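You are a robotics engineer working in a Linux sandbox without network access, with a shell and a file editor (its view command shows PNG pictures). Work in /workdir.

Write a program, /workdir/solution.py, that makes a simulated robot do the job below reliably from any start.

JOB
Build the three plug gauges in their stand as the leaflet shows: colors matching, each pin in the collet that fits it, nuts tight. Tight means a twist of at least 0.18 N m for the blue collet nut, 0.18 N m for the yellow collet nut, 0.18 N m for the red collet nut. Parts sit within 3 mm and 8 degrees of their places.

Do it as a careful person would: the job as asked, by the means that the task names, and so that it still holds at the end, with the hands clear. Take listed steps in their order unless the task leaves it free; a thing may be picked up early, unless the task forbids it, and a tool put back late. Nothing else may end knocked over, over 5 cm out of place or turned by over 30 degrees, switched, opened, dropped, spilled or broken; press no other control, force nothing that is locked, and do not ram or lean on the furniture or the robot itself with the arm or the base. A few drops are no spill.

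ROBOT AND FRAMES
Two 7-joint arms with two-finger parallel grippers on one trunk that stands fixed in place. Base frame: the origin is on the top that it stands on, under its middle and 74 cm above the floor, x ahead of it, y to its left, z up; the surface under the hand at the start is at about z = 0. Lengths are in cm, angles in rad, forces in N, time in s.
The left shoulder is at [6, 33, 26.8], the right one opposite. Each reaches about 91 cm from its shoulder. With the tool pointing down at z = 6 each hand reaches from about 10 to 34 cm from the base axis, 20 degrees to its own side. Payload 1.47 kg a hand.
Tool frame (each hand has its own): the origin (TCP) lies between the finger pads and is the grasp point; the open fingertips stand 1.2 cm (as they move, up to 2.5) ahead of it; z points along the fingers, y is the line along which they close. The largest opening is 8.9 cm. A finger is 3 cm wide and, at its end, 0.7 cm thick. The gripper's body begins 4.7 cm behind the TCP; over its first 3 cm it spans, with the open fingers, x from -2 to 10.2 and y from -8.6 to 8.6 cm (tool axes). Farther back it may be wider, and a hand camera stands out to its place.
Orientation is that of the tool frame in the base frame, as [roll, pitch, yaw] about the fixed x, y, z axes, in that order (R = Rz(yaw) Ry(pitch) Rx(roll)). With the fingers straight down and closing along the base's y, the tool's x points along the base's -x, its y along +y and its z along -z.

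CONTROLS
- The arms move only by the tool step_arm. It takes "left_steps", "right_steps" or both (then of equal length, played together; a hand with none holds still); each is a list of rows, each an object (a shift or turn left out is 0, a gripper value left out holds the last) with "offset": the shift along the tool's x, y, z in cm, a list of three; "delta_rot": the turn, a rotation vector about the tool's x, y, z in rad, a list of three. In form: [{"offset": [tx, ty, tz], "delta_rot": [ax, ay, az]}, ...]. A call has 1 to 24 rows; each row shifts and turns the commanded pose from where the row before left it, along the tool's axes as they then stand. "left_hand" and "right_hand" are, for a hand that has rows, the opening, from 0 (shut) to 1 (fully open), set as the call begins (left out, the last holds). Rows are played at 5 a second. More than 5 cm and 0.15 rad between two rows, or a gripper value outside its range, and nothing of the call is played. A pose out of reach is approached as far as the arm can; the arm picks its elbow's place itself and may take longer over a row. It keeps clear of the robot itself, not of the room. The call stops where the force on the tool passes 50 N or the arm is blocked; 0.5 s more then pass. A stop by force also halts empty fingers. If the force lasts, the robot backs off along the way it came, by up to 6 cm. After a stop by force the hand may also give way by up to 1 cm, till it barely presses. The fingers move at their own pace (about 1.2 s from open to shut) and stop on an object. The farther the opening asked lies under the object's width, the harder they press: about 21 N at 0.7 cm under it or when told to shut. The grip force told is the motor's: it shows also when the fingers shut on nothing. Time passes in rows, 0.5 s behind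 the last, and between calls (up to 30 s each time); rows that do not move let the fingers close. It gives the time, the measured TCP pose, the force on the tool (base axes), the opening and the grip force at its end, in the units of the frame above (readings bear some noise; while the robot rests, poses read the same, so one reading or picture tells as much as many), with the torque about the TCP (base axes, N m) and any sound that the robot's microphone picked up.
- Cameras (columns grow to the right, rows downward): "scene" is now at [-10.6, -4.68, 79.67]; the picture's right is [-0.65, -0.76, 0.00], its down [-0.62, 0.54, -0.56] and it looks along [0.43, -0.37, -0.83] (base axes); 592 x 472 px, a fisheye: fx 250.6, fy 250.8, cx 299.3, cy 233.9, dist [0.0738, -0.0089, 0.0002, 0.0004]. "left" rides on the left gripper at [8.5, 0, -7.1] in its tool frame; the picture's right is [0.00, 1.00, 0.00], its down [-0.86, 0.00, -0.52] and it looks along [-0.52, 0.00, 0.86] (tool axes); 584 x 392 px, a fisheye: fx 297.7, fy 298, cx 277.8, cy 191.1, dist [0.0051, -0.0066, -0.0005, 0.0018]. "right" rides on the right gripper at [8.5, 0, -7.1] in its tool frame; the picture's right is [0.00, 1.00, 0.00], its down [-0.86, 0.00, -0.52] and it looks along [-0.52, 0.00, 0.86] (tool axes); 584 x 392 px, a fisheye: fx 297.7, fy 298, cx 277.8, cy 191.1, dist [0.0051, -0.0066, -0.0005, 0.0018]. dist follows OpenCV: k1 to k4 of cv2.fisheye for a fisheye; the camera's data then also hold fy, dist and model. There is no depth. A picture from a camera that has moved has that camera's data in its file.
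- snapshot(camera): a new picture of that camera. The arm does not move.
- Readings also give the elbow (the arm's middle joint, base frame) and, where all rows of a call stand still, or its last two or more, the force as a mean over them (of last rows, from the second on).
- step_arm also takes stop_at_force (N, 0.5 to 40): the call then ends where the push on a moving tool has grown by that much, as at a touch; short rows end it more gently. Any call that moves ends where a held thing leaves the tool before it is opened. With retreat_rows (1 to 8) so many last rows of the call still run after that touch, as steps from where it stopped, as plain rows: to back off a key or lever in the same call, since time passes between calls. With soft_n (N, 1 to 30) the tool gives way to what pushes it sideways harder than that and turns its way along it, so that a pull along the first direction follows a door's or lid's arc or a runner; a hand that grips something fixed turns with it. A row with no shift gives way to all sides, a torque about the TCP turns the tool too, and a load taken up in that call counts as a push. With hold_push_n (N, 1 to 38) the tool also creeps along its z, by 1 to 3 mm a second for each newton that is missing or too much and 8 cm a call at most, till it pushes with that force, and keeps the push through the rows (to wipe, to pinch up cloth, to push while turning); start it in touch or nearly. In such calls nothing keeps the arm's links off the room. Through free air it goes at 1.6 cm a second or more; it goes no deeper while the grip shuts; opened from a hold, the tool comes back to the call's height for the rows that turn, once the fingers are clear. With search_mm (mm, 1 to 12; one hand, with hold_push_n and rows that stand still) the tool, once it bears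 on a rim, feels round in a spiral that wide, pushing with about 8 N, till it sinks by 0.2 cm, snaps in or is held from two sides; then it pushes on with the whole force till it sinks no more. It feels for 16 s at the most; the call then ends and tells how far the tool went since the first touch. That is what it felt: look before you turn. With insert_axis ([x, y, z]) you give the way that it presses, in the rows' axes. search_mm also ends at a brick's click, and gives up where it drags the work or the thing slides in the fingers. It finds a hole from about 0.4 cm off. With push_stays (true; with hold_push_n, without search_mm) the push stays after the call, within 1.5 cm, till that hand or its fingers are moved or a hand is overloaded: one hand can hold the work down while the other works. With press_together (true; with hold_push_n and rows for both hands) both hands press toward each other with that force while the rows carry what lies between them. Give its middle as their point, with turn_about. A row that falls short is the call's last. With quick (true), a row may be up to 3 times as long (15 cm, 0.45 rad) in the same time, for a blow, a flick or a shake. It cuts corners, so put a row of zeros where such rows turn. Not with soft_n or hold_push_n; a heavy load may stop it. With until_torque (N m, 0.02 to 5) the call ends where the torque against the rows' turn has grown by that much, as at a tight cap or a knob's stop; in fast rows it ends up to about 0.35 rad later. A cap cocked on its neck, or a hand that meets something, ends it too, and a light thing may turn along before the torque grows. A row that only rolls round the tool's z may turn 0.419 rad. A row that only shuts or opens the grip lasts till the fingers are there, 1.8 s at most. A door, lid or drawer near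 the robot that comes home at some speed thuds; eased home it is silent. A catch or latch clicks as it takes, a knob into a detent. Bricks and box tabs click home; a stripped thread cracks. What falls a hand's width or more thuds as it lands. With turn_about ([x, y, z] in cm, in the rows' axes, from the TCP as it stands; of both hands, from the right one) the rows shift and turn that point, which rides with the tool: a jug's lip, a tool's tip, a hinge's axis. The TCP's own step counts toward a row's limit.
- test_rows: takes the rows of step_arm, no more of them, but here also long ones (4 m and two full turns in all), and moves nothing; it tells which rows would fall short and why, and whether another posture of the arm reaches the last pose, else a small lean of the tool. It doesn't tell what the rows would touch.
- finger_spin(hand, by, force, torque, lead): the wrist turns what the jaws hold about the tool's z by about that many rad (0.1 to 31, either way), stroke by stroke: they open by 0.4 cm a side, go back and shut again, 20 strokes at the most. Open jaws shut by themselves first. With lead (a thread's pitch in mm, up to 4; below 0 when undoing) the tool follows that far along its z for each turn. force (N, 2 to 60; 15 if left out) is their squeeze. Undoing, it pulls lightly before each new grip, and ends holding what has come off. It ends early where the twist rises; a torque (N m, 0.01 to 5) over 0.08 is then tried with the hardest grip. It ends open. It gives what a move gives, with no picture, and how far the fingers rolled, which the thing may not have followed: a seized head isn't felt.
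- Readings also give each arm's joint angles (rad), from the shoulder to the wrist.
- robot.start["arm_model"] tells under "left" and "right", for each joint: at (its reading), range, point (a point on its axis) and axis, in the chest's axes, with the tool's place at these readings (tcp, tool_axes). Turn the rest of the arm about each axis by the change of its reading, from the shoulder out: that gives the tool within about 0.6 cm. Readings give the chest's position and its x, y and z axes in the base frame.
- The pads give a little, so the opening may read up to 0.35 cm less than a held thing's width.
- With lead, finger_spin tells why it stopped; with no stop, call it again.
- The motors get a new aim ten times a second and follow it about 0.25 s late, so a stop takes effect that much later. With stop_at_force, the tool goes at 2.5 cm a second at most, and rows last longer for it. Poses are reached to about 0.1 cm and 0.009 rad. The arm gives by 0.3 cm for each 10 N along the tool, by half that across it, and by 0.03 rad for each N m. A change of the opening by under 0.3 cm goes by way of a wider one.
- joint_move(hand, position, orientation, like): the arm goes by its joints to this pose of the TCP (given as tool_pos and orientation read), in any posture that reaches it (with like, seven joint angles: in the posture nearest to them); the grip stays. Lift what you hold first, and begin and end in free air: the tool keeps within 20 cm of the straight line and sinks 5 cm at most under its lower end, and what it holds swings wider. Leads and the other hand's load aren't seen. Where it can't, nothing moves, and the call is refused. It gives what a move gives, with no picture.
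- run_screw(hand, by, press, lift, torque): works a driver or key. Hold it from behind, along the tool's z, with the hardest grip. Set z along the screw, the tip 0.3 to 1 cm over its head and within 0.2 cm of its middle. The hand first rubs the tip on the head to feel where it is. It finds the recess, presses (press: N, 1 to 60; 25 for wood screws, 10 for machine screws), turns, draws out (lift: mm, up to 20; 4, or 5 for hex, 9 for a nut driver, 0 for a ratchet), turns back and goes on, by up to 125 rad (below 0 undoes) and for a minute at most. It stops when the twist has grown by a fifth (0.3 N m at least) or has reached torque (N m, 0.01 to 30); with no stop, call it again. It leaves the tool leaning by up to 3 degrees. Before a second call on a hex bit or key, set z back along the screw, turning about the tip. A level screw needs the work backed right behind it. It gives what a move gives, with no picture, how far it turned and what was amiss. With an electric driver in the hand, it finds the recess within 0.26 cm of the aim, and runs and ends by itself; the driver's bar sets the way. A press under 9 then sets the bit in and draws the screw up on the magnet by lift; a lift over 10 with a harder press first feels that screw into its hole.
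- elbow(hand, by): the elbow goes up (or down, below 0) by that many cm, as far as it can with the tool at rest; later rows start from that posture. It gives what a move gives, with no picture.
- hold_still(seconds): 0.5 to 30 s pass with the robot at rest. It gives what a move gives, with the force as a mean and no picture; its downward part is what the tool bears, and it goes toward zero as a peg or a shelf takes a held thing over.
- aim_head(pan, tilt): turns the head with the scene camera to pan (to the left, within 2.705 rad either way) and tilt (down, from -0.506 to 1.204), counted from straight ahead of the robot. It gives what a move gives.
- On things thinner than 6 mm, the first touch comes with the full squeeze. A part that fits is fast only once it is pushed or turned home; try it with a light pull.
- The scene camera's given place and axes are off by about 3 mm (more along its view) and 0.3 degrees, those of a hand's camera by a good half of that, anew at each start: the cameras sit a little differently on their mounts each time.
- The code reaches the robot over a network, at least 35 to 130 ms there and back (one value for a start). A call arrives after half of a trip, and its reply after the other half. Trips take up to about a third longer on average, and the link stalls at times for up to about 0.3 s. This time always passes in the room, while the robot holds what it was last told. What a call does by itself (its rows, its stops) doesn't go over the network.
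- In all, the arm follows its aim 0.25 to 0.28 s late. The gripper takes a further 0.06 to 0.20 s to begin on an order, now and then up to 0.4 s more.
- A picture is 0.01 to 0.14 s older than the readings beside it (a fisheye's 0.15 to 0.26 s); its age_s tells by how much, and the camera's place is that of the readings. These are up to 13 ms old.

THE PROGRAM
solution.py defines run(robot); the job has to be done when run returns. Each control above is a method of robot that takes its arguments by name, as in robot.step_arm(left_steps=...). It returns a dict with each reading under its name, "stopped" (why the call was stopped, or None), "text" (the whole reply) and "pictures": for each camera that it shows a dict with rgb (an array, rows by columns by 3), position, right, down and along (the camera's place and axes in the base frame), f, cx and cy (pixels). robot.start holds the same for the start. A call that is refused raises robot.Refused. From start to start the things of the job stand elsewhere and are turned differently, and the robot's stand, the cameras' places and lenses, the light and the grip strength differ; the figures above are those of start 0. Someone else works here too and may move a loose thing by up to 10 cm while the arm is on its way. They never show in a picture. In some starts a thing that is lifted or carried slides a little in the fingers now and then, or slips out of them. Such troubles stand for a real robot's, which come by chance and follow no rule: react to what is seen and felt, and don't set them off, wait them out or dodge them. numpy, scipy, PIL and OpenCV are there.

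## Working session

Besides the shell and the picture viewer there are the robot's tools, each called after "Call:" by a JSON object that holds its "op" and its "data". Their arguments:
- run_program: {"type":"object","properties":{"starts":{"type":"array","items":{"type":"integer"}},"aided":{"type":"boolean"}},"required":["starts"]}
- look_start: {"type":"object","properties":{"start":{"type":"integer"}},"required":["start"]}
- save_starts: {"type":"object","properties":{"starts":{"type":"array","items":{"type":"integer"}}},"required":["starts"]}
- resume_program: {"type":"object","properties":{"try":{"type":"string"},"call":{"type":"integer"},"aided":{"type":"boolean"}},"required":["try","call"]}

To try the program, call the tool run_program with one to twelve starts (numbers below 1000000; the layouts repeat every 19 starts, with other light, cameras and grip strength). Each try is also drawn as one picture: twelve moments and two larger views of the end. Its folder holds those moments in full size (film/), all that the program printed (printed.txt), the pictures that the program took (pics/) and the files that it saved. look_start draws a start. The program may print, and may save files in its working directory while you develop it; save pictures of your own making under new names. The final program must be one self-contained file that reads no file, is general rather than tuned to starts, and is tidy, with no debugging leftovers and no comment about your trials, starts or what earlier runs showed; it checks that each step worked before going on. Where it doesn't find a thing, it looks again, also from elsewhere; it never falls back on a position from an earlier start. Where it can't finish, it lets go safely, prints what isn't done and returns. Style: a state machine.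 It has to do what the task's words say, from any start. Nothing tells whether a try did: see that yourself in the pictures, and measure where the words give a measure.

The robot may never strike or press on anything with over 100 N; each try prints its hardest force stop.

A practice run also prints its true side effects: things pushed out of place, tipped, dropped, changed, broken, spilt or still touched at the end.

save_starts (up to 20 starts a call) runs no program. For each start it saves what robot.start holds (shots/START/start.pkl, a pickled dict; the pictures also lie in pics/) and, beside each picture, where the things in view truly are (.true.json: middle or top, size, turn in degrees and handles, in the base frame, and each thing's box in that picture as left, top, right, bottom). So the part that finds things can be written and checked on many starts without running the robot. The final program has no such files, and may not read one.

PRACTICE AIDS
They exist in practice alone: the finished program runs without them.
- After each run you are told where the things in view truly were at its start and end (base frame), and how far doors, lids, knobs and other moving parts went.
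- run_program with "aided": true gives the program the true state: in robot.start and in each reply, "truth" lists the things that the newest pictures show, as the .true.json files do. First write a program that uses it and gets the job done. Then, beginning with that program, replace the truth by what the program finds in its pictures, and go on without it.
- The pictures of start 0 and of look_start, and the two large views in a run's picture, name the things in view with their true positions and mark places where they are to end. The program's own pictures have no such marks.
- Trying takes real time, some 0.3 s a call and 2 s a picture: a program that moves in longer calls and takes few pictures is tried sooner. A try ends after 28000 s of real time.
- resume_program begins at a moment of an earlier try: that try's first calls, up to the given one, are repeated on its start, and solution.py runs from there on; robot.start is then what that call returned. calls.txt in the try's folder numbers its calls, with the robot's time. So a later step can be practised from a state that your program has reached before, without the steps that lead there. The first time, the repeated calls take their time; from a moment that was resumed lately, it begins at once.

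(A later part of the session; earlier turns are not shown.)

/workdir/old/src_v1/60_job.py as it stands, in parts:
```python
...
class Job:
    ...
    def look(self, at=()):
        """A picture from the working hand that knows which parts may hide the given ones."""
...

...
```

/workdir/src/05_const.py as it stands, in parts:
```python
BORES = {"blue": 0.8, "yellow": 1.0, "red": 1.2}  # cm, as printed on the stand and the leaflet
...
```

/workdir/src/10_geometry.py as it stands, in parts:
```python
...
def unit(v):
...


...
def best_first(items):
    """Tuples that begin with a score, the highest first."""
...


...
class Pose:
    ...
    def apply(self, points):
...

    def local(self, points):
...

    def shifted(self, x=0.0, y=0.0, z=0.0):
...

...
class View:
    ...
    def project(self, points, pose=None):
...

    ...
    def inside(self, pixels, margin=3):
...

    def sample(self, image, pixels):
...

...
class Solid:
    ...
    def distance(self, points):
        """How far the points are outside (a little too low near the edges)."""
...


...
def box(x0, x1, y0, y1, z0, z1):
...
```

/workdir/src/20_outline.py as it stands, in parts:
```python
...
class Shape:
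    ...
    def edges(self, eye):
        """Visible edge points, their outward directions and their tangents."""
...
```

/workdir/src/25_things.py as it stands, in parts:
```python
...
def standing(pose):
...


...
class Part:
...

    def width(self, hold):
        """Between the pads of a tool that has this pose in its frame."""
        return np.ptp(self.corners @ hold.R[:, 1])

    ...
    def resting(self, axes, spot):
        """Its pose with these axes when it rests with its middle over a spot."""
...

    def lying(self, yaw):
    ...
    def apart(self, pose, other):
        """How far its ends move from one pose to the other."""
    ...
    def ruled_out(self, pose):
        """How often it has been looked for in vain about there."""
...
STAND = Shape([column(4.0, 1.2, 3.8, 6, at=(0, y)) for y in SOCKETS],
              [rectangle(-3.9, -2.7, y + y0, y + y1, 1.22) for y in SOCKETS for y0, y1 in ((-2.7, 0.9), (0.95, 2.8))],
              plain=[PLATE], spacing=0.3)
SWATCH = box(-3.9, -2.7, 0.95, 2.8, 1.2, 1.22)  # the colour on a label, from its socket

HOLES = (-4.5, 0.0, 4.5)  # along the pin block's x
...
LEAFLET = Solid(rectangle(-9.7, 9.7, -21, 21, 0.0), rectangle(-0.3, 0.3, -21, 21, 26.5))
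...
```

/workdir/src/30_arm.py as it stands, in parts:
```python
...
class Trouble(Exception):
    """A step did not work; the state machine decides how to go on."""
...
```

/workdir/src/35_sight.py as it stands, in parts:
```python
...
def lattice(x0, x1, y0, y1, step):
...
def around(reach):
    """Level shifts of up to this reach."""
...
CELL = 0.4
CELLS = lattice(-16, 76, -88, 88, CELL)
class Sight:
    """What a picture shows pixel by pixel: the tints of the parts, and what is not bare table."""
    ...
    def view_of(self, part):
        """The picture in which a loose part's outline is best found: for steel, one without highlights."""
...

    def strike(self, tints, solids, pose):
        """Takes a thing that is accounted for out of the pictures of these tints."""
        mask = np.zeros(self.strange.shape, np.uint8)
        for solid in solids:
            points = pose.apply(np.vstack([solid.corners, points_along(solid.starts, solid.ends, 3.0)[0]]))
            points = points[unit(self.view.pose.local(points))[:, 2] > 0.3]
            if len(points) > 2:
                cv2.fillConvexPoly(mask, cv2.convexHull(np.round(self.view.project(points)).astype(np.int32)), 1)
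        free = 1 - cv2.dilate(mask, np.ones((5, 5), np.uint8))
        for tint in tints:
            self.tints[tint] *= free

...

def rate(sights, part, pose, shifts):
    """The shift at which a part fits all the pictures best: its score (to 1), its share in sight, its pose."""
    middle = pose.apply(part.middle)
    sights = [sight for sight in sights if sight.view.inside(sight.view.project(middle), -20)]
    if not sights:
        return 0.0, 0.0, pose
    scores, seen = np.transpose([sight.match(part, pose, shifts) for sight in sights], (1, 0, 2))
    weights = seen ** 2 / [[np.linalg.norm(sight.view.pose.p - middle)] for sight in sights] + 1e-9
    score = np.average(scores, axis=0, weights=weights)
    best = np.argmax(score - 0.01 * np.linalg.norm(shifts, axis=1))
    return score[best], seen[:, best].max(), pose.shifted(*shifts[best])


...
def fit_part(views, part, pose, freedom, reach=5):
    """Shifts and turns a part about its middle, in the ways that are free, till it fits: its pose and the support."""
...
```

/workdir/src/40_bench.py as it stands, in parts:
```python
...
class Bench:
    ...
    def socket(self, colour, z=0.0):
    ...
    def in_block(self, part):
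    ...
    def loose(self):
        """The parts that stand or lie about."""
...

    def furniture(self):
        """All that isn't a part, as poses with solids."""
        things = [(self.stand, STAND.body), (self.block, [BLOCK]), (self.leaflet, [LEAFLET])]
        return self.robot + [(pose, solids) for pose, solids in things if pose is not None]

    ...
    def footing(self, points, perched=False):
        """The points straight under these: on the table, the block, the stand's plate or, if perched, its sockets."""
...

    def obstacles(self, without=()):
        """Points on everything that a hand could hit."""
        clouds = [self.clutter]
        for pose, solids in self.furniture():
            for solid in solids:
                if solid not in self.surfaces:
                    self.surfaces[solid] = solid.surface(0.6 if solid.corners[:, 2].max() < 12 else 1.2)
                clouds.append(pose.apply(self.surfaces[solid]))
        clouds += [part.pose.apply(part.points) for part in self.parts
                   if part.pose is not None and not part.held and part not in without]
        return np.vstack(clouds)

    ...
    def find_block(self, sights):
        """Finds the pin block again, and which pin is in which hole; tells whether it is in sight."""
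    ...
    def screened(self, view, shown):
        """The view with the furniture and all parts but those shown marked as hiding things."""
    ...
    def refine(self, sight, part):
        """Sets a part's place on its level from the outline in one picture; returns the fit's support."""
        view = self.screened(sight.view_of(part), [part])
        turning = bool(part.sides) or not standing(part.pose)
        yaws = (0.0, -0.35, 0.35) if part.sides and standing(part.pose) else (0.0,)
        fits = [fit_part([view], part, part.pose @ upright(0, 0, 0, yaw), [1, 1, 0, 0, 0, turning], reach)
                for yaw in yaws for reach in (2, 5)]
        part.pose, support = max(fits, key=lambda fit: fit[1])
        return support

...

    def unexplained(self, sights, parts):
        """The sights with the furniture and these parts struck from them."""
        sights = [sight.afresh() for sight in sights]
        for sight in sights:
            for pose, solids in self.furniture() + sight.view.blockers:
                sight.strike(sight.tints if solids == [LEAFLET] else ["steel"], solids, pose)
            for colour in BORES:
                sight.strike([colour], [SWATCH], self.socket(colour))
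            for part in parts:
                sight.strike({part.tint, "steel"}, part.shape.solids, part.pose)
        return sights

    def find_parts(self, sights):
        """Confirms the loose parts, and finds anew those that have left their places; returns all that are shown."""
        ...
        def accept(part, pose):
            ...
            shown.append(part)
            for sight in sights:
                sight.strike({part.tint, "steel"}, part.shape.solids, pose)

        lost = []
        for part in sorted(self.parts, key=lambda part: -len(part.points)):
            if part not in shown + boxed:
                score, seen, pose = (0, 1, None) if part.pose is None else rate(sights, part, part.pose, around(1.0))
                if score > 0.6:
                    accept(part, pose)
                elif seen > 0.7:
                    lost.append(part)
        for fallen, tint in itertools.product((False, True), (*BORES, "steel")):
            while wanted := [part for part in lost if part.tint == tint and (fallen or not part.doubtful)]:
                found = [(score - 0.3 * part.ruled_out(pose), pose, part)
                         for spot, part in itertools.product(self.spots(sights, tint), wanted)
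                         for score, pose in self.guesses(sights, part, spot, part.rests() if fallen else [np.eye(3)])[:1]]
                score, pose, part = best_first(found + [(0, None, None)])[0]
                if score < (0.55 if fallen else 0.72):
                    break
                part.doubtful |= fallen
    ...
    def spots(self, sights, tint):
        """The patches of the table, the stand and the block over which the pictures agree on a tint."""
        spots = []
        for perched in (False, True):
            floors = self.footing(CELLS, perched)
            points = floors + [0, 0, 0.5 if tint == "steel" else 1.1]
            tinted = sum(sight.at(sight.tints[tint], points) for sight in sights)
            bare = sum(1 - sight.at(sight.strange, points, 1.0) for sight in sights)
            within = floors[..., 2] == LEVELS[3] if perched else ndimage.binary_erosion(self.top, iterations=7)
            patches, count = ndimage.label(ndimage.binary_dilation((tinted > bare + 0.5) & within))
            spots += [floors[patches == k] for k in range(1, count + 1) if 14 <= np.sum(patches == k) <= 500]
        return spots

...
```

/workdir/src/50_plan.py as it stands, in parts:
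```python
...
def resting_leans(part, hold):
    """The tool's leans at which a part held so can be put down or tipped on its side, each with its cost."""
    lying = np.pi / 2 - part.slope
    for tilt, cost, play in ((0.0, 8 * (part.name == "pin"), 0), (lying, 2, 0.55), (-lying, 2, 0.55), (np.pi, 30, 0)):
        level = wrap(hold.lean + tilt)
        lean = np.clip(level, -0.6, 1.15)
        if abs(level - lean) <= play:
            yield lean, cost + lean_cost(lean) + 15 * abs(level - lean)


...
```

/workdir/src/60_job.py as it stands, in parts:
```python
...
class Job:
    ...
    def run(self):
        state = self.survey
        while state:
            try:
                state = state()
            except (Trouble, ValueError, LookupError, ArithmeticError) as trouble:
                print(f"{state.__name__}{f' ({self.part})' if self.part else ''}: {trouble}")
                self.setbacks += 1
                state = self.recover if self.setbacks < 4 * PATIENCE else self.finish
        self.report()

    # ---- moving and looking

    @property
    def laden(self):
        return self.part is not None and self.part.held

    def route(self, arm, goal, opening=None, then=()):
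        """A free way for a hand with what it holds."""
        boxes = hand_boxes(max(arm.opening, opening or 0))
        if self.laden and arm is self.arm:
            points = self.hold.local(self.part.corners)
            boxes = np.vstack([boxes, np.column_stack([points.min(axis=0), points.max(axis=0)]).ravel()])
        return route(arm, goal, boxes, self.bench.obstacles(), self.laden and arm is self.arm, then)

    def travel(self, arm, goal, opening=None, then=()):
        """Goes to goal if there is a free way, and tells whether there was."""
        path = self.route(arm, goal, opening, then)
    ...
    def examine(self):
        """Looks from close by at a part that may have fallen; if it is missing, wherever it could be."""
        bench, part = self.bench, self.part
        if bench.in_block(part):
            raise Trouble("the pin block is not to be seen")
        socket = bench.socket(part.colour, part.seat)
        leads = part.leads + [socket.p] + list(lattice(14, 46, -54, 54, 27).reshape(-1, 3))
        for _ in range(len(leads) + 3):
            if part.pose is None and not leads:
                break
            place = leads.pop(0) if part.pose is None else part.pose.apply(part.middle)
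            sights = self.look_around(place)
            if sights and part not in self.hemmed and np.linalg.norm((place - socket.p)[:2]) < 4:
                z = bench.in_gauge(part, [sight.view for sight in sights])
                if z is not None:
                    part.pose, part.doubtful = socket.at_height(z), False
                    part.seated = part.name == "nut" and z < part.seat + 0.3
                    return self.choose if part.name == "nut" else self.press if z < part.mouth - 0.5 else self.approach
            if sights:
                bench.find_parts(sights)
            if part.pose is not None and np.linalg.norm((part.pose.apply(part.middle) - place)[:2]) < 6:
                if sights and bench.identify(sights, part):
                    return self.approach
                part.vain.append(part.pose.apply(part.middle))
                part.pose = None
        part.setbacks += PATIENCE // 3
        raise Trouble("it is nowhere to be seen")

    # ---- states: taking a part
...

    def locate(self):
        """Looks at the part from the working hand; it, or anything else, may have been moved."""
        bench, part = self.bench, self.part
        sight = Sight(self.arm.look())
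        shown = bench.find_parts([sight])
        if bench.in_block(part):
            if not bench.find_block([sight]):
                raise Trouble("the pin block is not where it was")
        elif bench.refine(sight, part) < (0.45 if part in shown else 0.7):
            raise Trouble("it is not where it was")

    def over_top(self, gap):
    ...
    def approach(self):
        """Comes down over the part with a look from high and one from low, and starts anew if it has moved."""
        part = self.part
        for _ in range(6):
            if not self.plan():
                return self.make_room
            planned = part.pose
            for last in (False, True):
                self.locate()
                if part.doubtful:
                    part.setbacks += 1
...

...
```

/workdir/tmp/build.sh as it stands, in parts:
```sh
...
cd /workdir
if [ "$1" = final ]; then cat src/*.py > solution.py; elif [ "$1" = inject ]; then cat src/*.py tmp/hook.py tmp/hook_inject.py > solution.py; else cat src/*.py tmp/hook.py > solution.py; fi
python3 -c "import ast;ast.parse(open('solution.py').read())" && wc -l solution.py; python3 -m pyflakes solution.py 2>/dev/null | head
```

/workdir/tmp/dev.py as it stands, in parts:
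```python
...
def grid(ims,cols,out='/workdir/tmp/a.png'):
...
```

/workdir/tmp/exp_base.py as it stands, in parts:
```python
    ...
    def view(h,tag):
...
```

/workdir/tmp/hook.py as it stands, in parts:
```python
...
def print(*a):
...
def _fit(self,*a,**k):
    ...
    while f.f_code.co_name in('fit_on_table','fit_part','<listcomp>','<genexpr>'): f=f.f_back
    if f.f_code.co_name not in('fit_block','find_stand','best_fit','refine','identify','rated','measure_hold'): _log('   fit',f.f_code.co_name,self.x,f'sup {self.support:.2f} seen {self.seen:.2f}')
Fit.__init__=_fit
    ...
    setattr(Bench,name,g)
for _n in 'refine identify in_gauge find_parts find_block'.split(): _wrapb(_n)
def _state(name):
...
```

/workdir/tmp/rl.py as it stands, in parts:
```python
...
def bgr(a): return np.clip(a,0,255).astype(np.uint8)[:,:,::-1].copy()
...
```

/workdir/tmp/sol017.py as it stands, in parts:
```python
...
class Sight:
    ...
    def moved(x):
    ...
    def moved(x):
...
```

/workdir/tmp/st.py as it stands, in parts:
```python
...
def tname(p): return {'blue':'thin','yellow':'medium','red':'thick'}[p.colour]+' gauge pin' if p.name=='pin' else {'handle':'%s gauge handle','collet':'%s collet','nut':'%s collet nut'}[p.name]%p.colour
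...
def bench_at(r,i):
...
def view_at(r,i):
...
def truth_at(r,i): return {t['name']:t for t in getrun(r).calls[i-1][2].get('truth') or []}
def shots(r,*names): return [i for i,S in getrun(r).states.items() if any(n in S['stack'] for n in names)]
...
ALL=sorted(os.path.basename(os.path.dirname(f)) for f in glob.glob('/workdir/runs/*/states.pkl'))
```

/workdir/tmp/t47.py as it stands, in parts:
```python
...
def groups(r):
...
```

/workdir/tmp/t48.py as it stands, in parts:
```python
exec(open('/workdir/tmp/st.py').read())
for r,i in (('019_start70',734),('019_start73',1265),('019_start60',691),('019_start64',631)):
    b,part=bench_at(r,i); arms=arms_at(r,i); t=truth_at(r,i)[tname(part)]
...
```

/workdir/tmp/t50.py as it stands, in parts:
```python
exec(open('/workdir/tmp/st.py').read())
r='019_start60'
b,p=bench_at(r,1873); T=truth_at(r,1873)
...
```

```bash
cd /workdir && python3 - <<'E'
import re
def sub(f,a,b):
    s=open(f).read(); assert s.count(a)==1,(f,a,s.count(a)); open(f,'w').write(s.replace(a,b))
# A
sub('src/50_plan.py','''    lying = np.pi / 2 - part.slope
    for tilt, cost, play in ((0.0, 8 * (part.name == "pin"), 0), (lying, 2, 0.55), (-lying, 2, 0.55), (np.pi, 30, 0)):
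''','''    lying, pin = np.pi / 2 - part.slope, part.name == "pin"
    again = 2 if pin else 6 + 4 * part.setbacks
    for tilt, cost, play in ((0.0, 8 * pin, 0), (lying, again, 0.55), (-lying, again, 0.55), (np.pi, 30, 0)):
''')
# silhouettes and flanks
sub('src/35_sight.py','''    def strike(self, tints, solids, pose):
        """Takes a thing that is accounted for out of the pictures of these tints."""
        mask = np.zeros(self.strange.shape, np.uint8)
''','''    def silhouette(self, solids, pose):
        """The pixels that a thing covers, with a small margin."""
        mask = np.zeros(self.strange.shape, np.uint8)
''')
sub('src/35_sight.py','''        free = 1 - cv2.dilate(mask, np.ones((5, 5), np.uint8))
        for tint in tints:
''','''        return cv2.dilate(mask, np.ones((5, 5), np.uint8))

    def strike(self, tints, solids, pose):
        """Takes a thing that is accounted for out of the pictures of these tints."""
        free = 1 - self.silhouette(solids, pose)
        for tint in tints:
''')
sub('src/35_sight.py','''def rate(sights, part, pose, shifts):
''','''class Relief:
    """The slopes of brightness in a picture, with some things left out; a pin shows in them against any ground."""

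    def __init__(self, sight, things):
        self.view = sight.view
        light = np.log(cv2.GaussianBlur(self.view.rgb.mean(axis=2), (0, 0), 1.0) + 10)
        covered = np.max([sight.silhouette(solids, pose) for pose, solids in things + self.view.blockers], axis=0)
        self.image = np.dstack([*np.gradient(light)[::-1], 1 - covered]).astype(np.float32)

    def flanks(self, part, pose, shifts):
        """For a pin at each shift: along how much of it both its long edges show, and how much is in sight."""
        axis = pose.apply(np.outer(np.linspace(0.7, 5.9, 9), [0, 0, 1])) + shifts[:, None]
        across = BORES[part.colour] / 2 * unit(np.cross(pose.R[:, 2], axis - self.view.pose.p))
        sides = self.view.project(np.array([axis + across, axis - across]))
        x, y = np.moveaxis(unit(sides[0] - sides[1]), -1, 0)
        dx, dy, free = np.moveaxis(self.view.sample(self.image, sides), -1, 0)
        edge = np.clip((np.abs(dx * x + dy * y) - np.abs(dx * y - dy * x)) / 0.02, 0, 1).min(axis=0)
        seen = (free * self.view.inside(sides)).min(axis=0)
        return np.mean(edge * seen, axis=1), seen.mean(axis=1)


def flanked(reliefs, part, pose, shifts):
    """For a pin at each shift, how well its long edges show in all the pictures (to 1)."""
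    shown, seen = np.mean([relief.flanks(part, pose, shifts) for relief in reliefs], axis=0)
    return shown / np.maximum(seen, 0.55)


def rate(sights, part, pose, shifts):
''')
sub('src/25_things.py','''SWATCH = box(-3.9, -2.7, 0.95, 2.8, 1.2, 1.22)  # the colour on a label, from its socket
''','''LABEL = box(-3.9, -2.7, -2.7, 2.8, 1.2, 1.22)   # from its socket
SWATCH = box(-3.9, -2.7, 0.95, 2.8, 1.2, 1.22)  # the colour on it
''')
sub('src/40_bench.py','''    def unexplained(self, sights, parts):
''','''    def reliefs(self, sights, part):
        """The reliefs of the sights, without the things whose edges could pass for those of a pin."""
        things = self.robot + [(self.stand, STAND.solids)] + [(self.socket(colour), [LABEL]) for colour in BORES]
        things += [(other.pose, other.shape.solids) for other in self.parts if other.pose and other is not part]
        return [Relief(sight, things + [(self.leaflet, [LEAFLET])] * bool(self.leaflet)) for sight in sights]

    def find_pin(self, sights, part, place):
        """Looks near a place for a pin that stands upright or lies on the stand or the block; tells if there is one."""
        reliefs, things = self.reliefs(sights, part), spatial.cKDTree(self.obstacles(without=[part]))
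        spots = self.footing(place + lattice(-10, 10, -10, 10, 0.15).reshape(-1, 3))
        spots = spots[spatial.cKDTree(CELLS[self.inland()][:, :2]).query(spots[:, :2])[0] < CELL]
        found = []
        for axes in [np.eye(3)] + [part.lying(yaw) for yaw in np.arange(0, np.pi, 0.09)]:
            pose = part.resting(axes, np.zeros(3))
            shifts, axis = spots[(spots[:, 2] > 0) | standing(pose)], pose.apply(np.outer(range(1, 7), [0, 0, 1]))
            scores = flanked(reliefs, part, pose, shifts) if len(shifts) else []
            found += [(scores[k], pose.shifted(*shifts[k])) for k in np.argsort(scores)[::-1][:40]
                      if things.query(axis + shifts[k])[0].min() > BORES[part.colour] / 2 - 0.1][:1]
        for score, pose in best_first(found)[:3]:
            views = [self.screened(sight.view, [part]) for sight in sights]
            pose, support = fit_part(views, part, pose, [1, 1, 0, 0, 0, 1], 3)
            if score + support - 0.3 * part.ruled_out(pose) > 1.15:
                part.pose, part.doubtful = pose, False
                return True
        return False

    def unexplained(self, sights, parts):
''')
sub('src/40_bench.py','''    def obstacles(self, without=()):
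''','''    def inland(self):
        """The cells of the table top that are well away from its edges."""
        return ndimage.binary_erosion(self.top, iterations=10)

    def obstacles(self, without=()):
''')
sub('src/40_bench.py','''ndimage.binary_erosion(self.top, iterations=7)''','''self.inland()''')
sub('src/40_bench.py','''        view = self.screened(sight.view_of(part), [part])
        turning = bool(part.sides) or not standing(part.pose)
''','''        views = [self.screened(view, [part]) for view in [sight.view_of(part)] + [sight.view] * (part.name == "pin")]
        turning = bool(part.sides) or not standing(part.pose)
''')
sub('src/40_bench.py','''                for yaw in yaws for reach in (2, 5)]
''','''                for view in views for yaw in yaws for reach in (2, 5)]
''')
E
cat > tmp/t51.py <<'E'
exec(open('/workdir/tmp/st.py').read())
# flank score of loose pins at their true/believed pose in locate shots, and beside it
for r in ALL:
    if not r.startswith(('018','019')): continue
    for i in shots(r,'locate'):
        b,p=bench_at(r,i)
        if p.name!='pin' or b.in_block(p) or p.pose is None: continue
        t=truth_at(r,i).get(tname(p)); S=[Sight(view_at(r,i))]
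        e=np.linalg.norm(p.pose.apply(p.middle)-t['centre']) if t else 99
        R=b.reliefs(S,p); U=b.unexplained(S,[q for q in b.parts if q.seated])
        f=flanked(R,p,p.pose,around(.4)).max(); off=[flanked(R,p,p.pose.shifted(*d),around(.4)).max() for d in ((2,2,0),(-2,2,0),(2,-2,0),(-2,-2,0))]
        sc=rate(U,p,p.pose,around(1.0)); q=p.pose; su=b.refine(S[0],p); e2=np.linalg.norm(p.pose.apply(p.middle)-t['centre']) if t else 99
        print(r[-2:],i,'UP' if standing(q) else '  ',t and t['tilt'],f'e {e:.1f} flank {f:.2f} off',np.round(off,2),f'rate {sc[0]:.2f} {sc[1]:.2f} refine {su:.2f} e {e2:.1f}')
E
python3 tmp/t51.py
```

```text
59 558    90 e 0.1 flank 1.00 off [0.02 0.62 0.58 0.11] rate 1.00 1.00 refine 0.91 e 0.0
59 561    90 e 0.0 flank 0.79 off [0.1  0.56 0.53 0.17] rate 0.79 1.00 refine 0.68 e 0.0
61 519    90 e 0.0 flank 1.00 off [0.03 0.45 0.46 0.05] rate 1.00 1.00 refine 0.96 e 0.1
61 522    90 e 0.1 flank 1.00 off [0.02 0.25 0.19 0.06] rate 0.99 1.00 refine 0.96 e 0.1
62 581    90 e 0.1 flank 1.00 off [0.17 0.18 0.07 0.21] rate 0.91 1.00 refine 0.93 e 0.0
62 584    90 e 0.0 flank 0.98 off [0.12 0.24 0.09 0.07] rate 0.84 0.99 refine 0.90 e 0.1
62 625    90 e 0.0 flank 1.00 off [0.11 0.11 0.19 0.3 ] rate 0.93 1.00 refine 0.82 e 0.1
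62 628    90 e 0.1 flank 1.00 off [0.12 0.06 0.09 0.03] rate 0.80 1.00 refine 0.77 e 0.1
63 1014    90 e 0.1 flank 1.00 off [0.03 0.66 0.67 0.26] rate 0.67 1.00 refine 0.98 e 0.1
63 1017    90 e 0.1 flank 0.99 off [0.02 0.69 0.63 0.21] rate 0.67 0.95 refine 0.86 e 0.0
60 774    0 e 27.0 flank 1.00 off [0.04 0.23 0.06 0.02] rate 0.19 0.74 refine 0.69 e 27.2
60 1118    0 e 34.6 flank 0.00 off [0.02 0.56 0.   0.47] rate 0.61 0.76 refine 0.81 e 34.6
60 1121    0 e 34.6 flank 0.01 off [0.16 0.33 0.   0.54] rate 0.21 0.74 refine 0.81 e 34.4
60 1135    0 e 34.8 flank 0.05 off [0.   0.28 0.   0.39] rate 0.59 0.88 refine 0.57 e 35.0
60 1239    0 e 27.5 flank 1.00 off [0.19 0.4  0.13 0.05] rate 0.04 0.51 refine 0.80 e 27.7
60 1490    0 e 34.8 flank 0.00 off [0.01 0.26 0.   0.33] rate 0.63 0.87 refine 0.81 e 35.0
60 1493    0 e 35.0 flank 0.00 off [0.01 0.57 0.   0.79] rate 0.28 0.75 refine 0.82 e 35.2
63 542    90 e 0.0 flank 0.89 off [0.56 0.15 0.13 0.55] rate 0.92 1.00 refine 0.76 e 0.0
63 545    90 e 0.0 flank 0.94 off [0.59 0.15 0.05 0.61] rate 0.97 0.75 refine 0.89 e 0.1
67 569    90 e 0.0 flank 0.95 off [0.63 0.14 0.07 0.5 ] rate 0.98 0.77 refine 0.82 e 0.1
67 572    90 e 0.1 flank 0.54 off [0.37 0.2  0.05 0.45] rate 0.99 0.79 refine 0.85 e 0.0
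69 666    90 e 0.0 flank 0.99 off [0.11 0.13 0.12 0.18] rate 1.00 1.00 refine 0.85 e 0.0
69 669    90 e 0.0 flank 0.47 off [0.07 0.12 0.09 0.06] rate 1.00 1.00 refine 0.86 e 0.0
70 1158    90 e 33.1 flank 1.00 off [0.75 0.14 0.24 1.  ] rate 0.79 0.87 refine 0.45 e 33.2
70 1234    90 e 32.8 flank 1.00 off [0.7  0.09 0.16 1.  ] rate 0.75 0.74 refine 0.58 e 32.5
72 1522 UP 0 e 0.0 flank 0.89 off [1.   0.21 0.33 0.39] rate 0.25 0.27 refine 0.86 e 0.1
72 1598 UP 0 e 0.0 flank 0.87 off [0.09 0.11 0.58 0.15] rate 0.00 0.08 refine 0.86 e 0.2
72 1601 UP 0 e 0.1 flank 0.61 off [0.11 0.08 0.53 0.06] rate 0.23 0.39 refine 0.95 e 0.0
75 578    90 e 0.0 flank 1.00 off [0.04 0.57 0.58 0.24] rate 0.63 1.00 refine 0.70 e 0.0
75 581    90 e 0.1 flank 0.91 off [0.04 0.   0.42 0.16] rate 0.64 1.00 refine 0.76 e 0.1
75 662    90 e 0.1 flank 1.00 off [0.22 0.56 0.56 0.1 ] rate 0.78 1.00 refine 0.71 e 0.0
75 665    90 e 0.0 flank 1.00 off [0.2  0.72 0.6  0.26] rate 0.83 1.00 refine 0.78 e 0.1
75 746    90 e 0.0 flank 0.93 off [0.07 0.41 0.51 0.21] rate 0.82 1.00 refine 0.87 e 0.1
75 749    90 e 0.1 flank 0.84 off [0.06 0.35 0.3  0.18] rate 0.79 1.00 refine 0.84 e 0.1
75 788    90 e 0.1 flank 1.00 off [0.19 0.38 0.4  0.5 ] rate 0.83 1.00 refine 0.79 e 0.2
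75 791    90 e 0.2 flank 0.94 off [0.14 0.05 0.14 0.05] rate 0.79 1.00 refine 0.63 e 0.1
76 482    90 e 0.1 flank 1.00 off [0.27 0.02 0.02 0.55] rate 1.00 1.00 refine 1.00 e 0.0
76 485    90 e 0.0 flank 0.93 off [0.15 0.04 0.15 0.29] rate 1.00 1.00 refine 0.93 e 0.0
```

```bash
cd /workdir && cat > tmp/t52.py <<'E'
exec(open('/workdir/tmp/st.py').read())
ims=[]
for r,i in (('019_start60',774),('019_start60',1118),('019_start60',1239),('019_start60',1490),('019_start70',1158),('019_start70',1234)):
    b,p=bench_at(r,i); v=view_at(r,i); print(r,i,p.pose.apply(p.middle).round(1),round(p.pose.R[2,2],2),b.leaflet and b.leaflet.p)
    im=bgr(v.rgb)
    for q in v.project(p.pose.apply(p.shape.edges(p.pose.local(v.pose.p))[0][::3])): cv2.circle(im,tuple(np.round(q).astype(int)),1,(0,0,255),-1)
    ims.append(im)
grid(ims,3)
E
python3 tmp/t52.py
```

```text
019_start60 774 [24.8  3.3  0.8] 0.0 [ 56. -12.   0.]
019_start60 1118 [45.   5.5  1.2] 0.15 [ 56.  -11.6   0. ]
019_start60 1239 [25.   3.7  1.2] 0.24 [ 56.  -11.6   0. ]
019_start60 1490 [45.3  5.5  0.4] 0.0 [ 56.  -11.6   0. ]
019_start70 1158 [ 37.8 -23.5   0.4] 0.0 [60.   4.4  0. ]
019_start70 1234 [ 37.8 -23.2   0.4] 0.0 [60.   4.4  0. ]
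```

View /workdir/tmp/a.png

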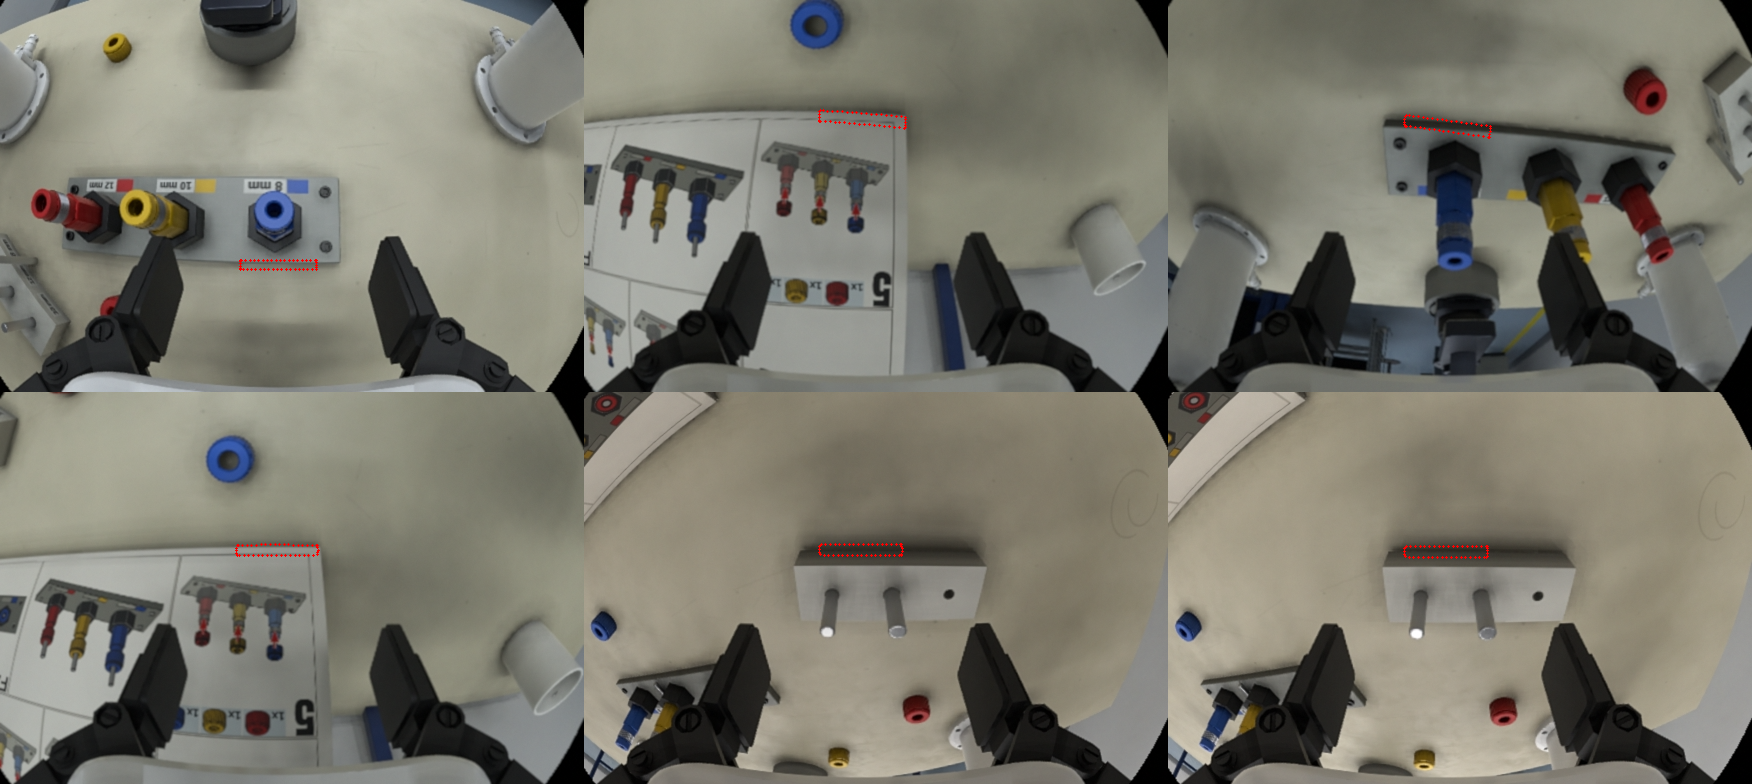

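```bash
cd /workdir && python3 - <<'E'
def sub(f,a,b):
    s=open(f).read(); assert s.count(a)==1,(f,a,s.count(a)); open(f,'w').write(s.replace(a,b))
sub('src/25_things.py','''    def width(self, hold):
''','''    @property
    def camouflaged(self):
        """Whether it is a pin that stands up or lies on steel, so that only its edges tell of it."""
        return self.name == "pin" and self.pose is not None and self.pose.apply(self.middle)[2] > 1.4

    def width(self, hold):
''')
sub('src/40_bench.py','''        views = [self.screened(view, [part]) for view in [sight.view_of(part)] + [sight.view] * (part.name == "pin")]
''','''        view = self.screened(sight.view if part.camouflaged else sight.view_of(part), [part])
''')
sub('src/40_bench.py','''for view in views for yaw in yaws for reach in (2, 5)]''','''for yaw in yaws for reach in (2, 5)]''')
sub('src/40_bench.py','''                if score > 0.6:
                    accept(part, pose)
                elif seen > 0.7:
                    lost.append(part)
''','''                if part.camouflaged and flanked(self.reliefs(sights, part), part, part.pose, around(0.4)).max() > 0.5:
                    accept(part, part.pose)
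                elif score > 0.6:
                    accept(part, pose)
                elif seen > 0.7 or self.crowded(part):
                    lost.append(part)
''')
sub('src/40_bench.py','''    def furniture(self):
''','''    def crowded(self, part):
        """Whether another loose part has come to take up its place."""
        return any(solid.distance(other.pose.local(part.pose.apply(part.points))).min() < -0.3
                   for other in self.loose() if other is not part for solid in other.shape.solids)

    def furniture(self):
''')
sub('src/60_job.py','''                part.vain.append(part.pose.apply(part.middle))
                part.pose = None
''','''                part.vain.append(part.pose.apply(part.middle))
                part.pose = None
            if part.name == "pin" and len(sights) > 1 and bench.find_pin(sights, part, place):
                return self.approach
''')
sub('src/60_job.py','''    def locate(self):
        """Looks at the part from the working hand; it, or anything else, may have been moved."""
        bench, part = self.bench, self.part
        sight = Sight(self.arm.look())
        shown = bench.find_parts([sight])
        if bench.in_block(part):
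            if not bench.find_block([sight]):
                raise Trouble("the pin block is not where it was")
        elif bench.refine(sight, part) < (0.45 if part in shown else 0.7):
            raise Trouble("it is not where it was")
''','''    def locate(self, again):
        """Looks at the part from the working hand; it, or anything else, may have been moved."""
        bench, part = self.bench, self.part
        sight, before = Sight(self.arm.look()), part.pose
        shown = bench.find_parts([sight])
        if bench.in_block(part):
            if not bench.find_block([sight]):
                raise Trouble("the pin block is not where it was")
        elif again and part in shown and part.apart(before, part.pose) < 0.7:
            if bench.refine(sight, part) < 0.55:
                part.pose = before
        elif bench.refine(sight, part) < (0.45 if part in shown else 0.7):
            raise Trouble("it is not where it was")
''')
sub('src/60_job.py','''                self.locate()
''','''                self.locate(last)
''')
sub('tmp/hook.py',"for _n in 'refine identify in_gauge find_parts find_block'","for _n in 'refine identify in_gauge find_parts find_block find_pin'")
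sub('tmp/hook.py',"'rated','measure_hold')","'rated','measure_hold','find_pin')")
E
cat > tmp/t53.py <<'E'
src=open('/workdir/tmp/t47.py').read()
exec(src.split("def sides")[0]); exec("def groups"+src.split("def groups")[1].split("if __name__")[0])
for r in ALL[int(sys.argv[1])::2]:
    if not r.startswith(('018','019')): continue
    done=[]
    for c,g in groups(r):
        b,part=bench_at(r,g[-1]); T=[truth_at(r,i).get(tname(part)) for i in g]; t=next((t for t in T if t),None)
        near=t is not None and np.abs(np.array(t['centre'][:2])-c).max()<9
        key=(tuple(np.round(c/3)),t and tuple(t['centre']))
        if key in done or len(g)<2: continue
        done.append(key)
        S=[Sight(view_at(r,i)) for i in g]; t0=time.time()
        ok=b.find_pin(S,part,np.r_[c,0]); e=np.linalg.norm(part.pose.apply(part.middle)-t['centre']) if t and ok else 99
        if near or ok: print(r[-2:],g[0],len(g),'NEAR %3d z%.1f'%(t['tilt'],t['centre'][2]) if near else '             ',ok,f'e {e:.1f}',part.pose.apply(part.middle).round(1) if ok else '',f'{time.time()-t0:.0f}s',flush=True)
E
(python3 tmp/t53.py 0 > tmp/o0.txt 2>&1 & python3 tmp/t53.py 1 > tmp/o1.txt 2>&1; wait); cat tmp/o0.txt tmp/o1.txt
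```

```text
Traceback (most recent call last):
  File "/workdir/tmp/t53.py", line 13, in <module>
    ok=b.find_pin(S,part,np.r_[c,0]); e=np.linalg.norm(part.pose.apply(part.middle)-t['centre']) if t and ok else 99
  File "/workdir/src/40_bench.py", line 236, in find_pin
    scores = flanked(reliefs, part, pose, shifts) if len(shifts) else []
             ~~~~~~~^^^^^^^^^^^^^^^^^^^^^^^^^^^^^
  File "/workdir/src/35_sight.py", line 117, in flanked
    shown, seen = np.mean([relief.flanks(part, pose, shifts) for relief in reliefs], axis=0)
                           ~~~~~~~~~~~~~^^^^^^^^^^^^^^^^^^^^
  File "/workdir/src/35_sight.py", line 109, in flanks
    dx, dy, free = np.moveaxis(self.view.sample(self.image, sides), -1, 0)
                               ~~~~~~~~~~~~~~~~^^^^^^^^^^^^^^^^^^^
  File "/workdir/src/10_geometry.py", line 131, in sample
    values = cv2.remap(image, flat[..., 0], flat[..., 1], cv2.INTER_LINEAR,
cv2.error: OpenCV(4.12.0) /io/opencv/modules/imgproc/src/imgwarp.cpp:1713: error: (-215:Assertion failed) dst.cols < SHRT_MAX && dst.rows < SHRT_MAX && src.cols < SHRT_MAX && src.rows < SHRT_MAX in function 'remap'

Traceback (most recent call last):
  File "/workdir/tmp/t53.py", line 13, in <module>
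    ok=b.find_pin(S,part,np.r_[c,0]); e=np.linalg.norm(part.pose.apply(part.middle)-t['centre']) if t and ok else 99
  File "/workdir/src/40_bench.py", line 236, in find_pin
    scores = flanked(reliefs, part, pose, shifts) if len(shifts) else []
             ~~~~~~~^^^^^^^^^^^^^^^^^^^^^^^^^^^^^
  File "/workdir/src/35_sight.py", line 117, in flanked
    shown, seen = np.mean([relief.flanks(part, pose, shifts) for relief in reliefs], axis=0)
                           ~~~~~~~~~~~~~^^^^^^^^^^^^^^^^^^^^
  File "/workdir/src/35_sight.py", line 109, in flanks
    dx, dy, free = np.moveaxis(self.view.sample(self.image, sides), -1, 0)
                               ~~~~~~~~~~~~~~~~^^^^^^^^^^^^^^^^^^^
  File "/workdir/src/10_geometry.py", line 131, in sample
    values = cv2.remap(image, flat[..., 0], flat[..., 1], cv2.INTER_LINEAR,
cv2.error: OpenCV(4.12.0) /io/opencv/modules/imgproc/src/imgwarp.cpp:1713: error: (-215:Assertion failed) dst.cols < SHRT_MAX && dst.rows < SHRT_MAX && src.cols < SHRT_MAX && src.rows < SHRT_MAX in function 'remap'
```

```bash
cd /workdir && python3 - <<'E'
def sub(f,a,b):
    s=open(f).read(); assert s.count(a)==1,(f,a,s.count(a)); open(f,'w').write(s.replace(a,b))
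sub('src/35_sight.py','np.moveaxis(self.view.sample(self.image, sides), -1, 0)','np.moveaxis([self.view.sample(self.image, side) for side in sides], -1, 0)')
sub('src/60_job.py','LookupError, ArithmeticError)','LookupError, ArithmeticError, cv2.error)')
E
(python3 tmp/t53.py 0 > tmp/o0.txt 2>&1 & python3 tmp/t53.py 1 > tmp/o1.txt 2>&1; wait); cat tmp/o0.txt tmp/o1.txt
```

```text
62 567 3 NEAR  90 z0.6 False e 99.0  2s
62 607 3 NEAR  90 z0.6 False e 99.0  1s
63 528 3 NEAR  90 z0.5 False e 99.0  3s
67 555 3 NEAR  90 z0.5 False e 99.0  3s
70 734 3 NEAR  90 z1.6 True e 0.2 [26.   7.6  1.6] 3s
70 1544 2               True e 52.7 [ 54.4 -36.9   3.2] 0s
73 1265 3 NEAR  90 z1.7 True e 0.7 [ 25.6 -29.    1.7] 3s
76 465 3 NEAR  90 z0.4 True e 11.4 [ 30.  -18.    3.2] 1s
59 544 3 NEAR  90 z0.6 False e 99.0  2s
61 502 3 NEAR  90 z0.6 False e 99.0  1s
63 997 3 NEAR  90 z0.5 False e 99.0  3s
60 691 3 NEAR   0 z3.2 True e 0.0 [ 26.5 -23.6   3.2] 3s
60 704 3 NEAR   0 z3.2 True e 0.1 [ 26.5 -23.5   3.2] 1s
60 1160 3 NEAR   0 z3.2 True e 0.1 [ 26.5 -23.5   3.2] 2s
60 1375 3 NEAR   0 z3.2 True e 0.0 [ 26.5 -23.6   3.2] 1s
64 631 3 NEAR   0 z3.2 False e 99.0  4s
64 644 3 NEAR   0 z3.2 True e 0.1 [31.  -3.7  3.2] 3s
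64 687 3 NEAR   0 z3.2 False e 99.0  3s
64 914 3 NEAR   0 z3.2 True e 0.1 [31.  -3.8  3.2] 3s
64 1211 2               True e 49.6 [ 62.  -42.5   3.2] 0s
69 651 3 NEAR  90 z0.4 False e 99.0  0s
72 1508 3 NEAR   0 z5.8 True e 0.0 [ 26.9 -26.4   5.8] 2s
72 1584 3 NEAR   0 z5.8 True e 0.0 [ 26.9 -26.4   5.8] 2s
75 556 3 NEAR  90 z0.6 False e 99.0  2s
75 727 3 NEAR  90 z0.6 False e 99.0  1s
75 771 3 NEAR  90 z0.6 False e 99.0  0s
```

```bash
cd /workdir && cat > tmp/t54.py <<'E'
src=open('/workdir/tmp/t47.py').read()
exec(src.split("def sides")[0]); exec("def groups"+src.split("def groups")[1].split("if __name__")[0])
ims=[]
for r,i0 in (('019_start76',465),('019_start70',1544),('019_start64',1211),('019_start73',1265)):
    c,g=next(x for x in groups(r) if x[1][0]==i0)
    b,p=bench_at(r,g[-1]); S=[Sight(view_at(r,i)) for i in g]; b.find_pin(S,p,np.r_[c,0])
    R=b.reliefs(S,p)
    print(r,p,[np.round(x.flanks(p,p.pose,around(.1)[60:61]),2).ravel() for x in R],fit_part([b.screened(s.view,[p]) for s in S],p,p.pose,[1,1,0,0,0,1],3)[1])
    for s in (S+S)[:3]:
        v=s.view; im=bgr(v.rgb)
        for q in v.project(p.pose.apply(p.shape.edges(p.pose.local(v.pose.p))[0][::4])): cv2.circle(im,tuple(np.round(q).astype(int)),1,(0,0,255),-1)
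        ims.append(cv2.resize(im,None,fx=.8,fy=.8))
grid(ims,3)
E
python3 tmp/t54.py
```

```text
019_start76 blue pin [array([0., 0.]), array([0.66, 0.67]), array([0.66, 1.  ])] 0.41927326173710644
019_start70 blue pin [array([0.68, 1.  ]), array([0.19, 0.33])] 0.39060953685215544
019_start64 blue pin [array([0., 0.]), array([0.89, 1.  ])] 0.509864076752873
019_start73 yellow pin [array([0.72, 0.78]), array([0.78, 0.87]), array([0., 0.])] 0.5588158501519097
```

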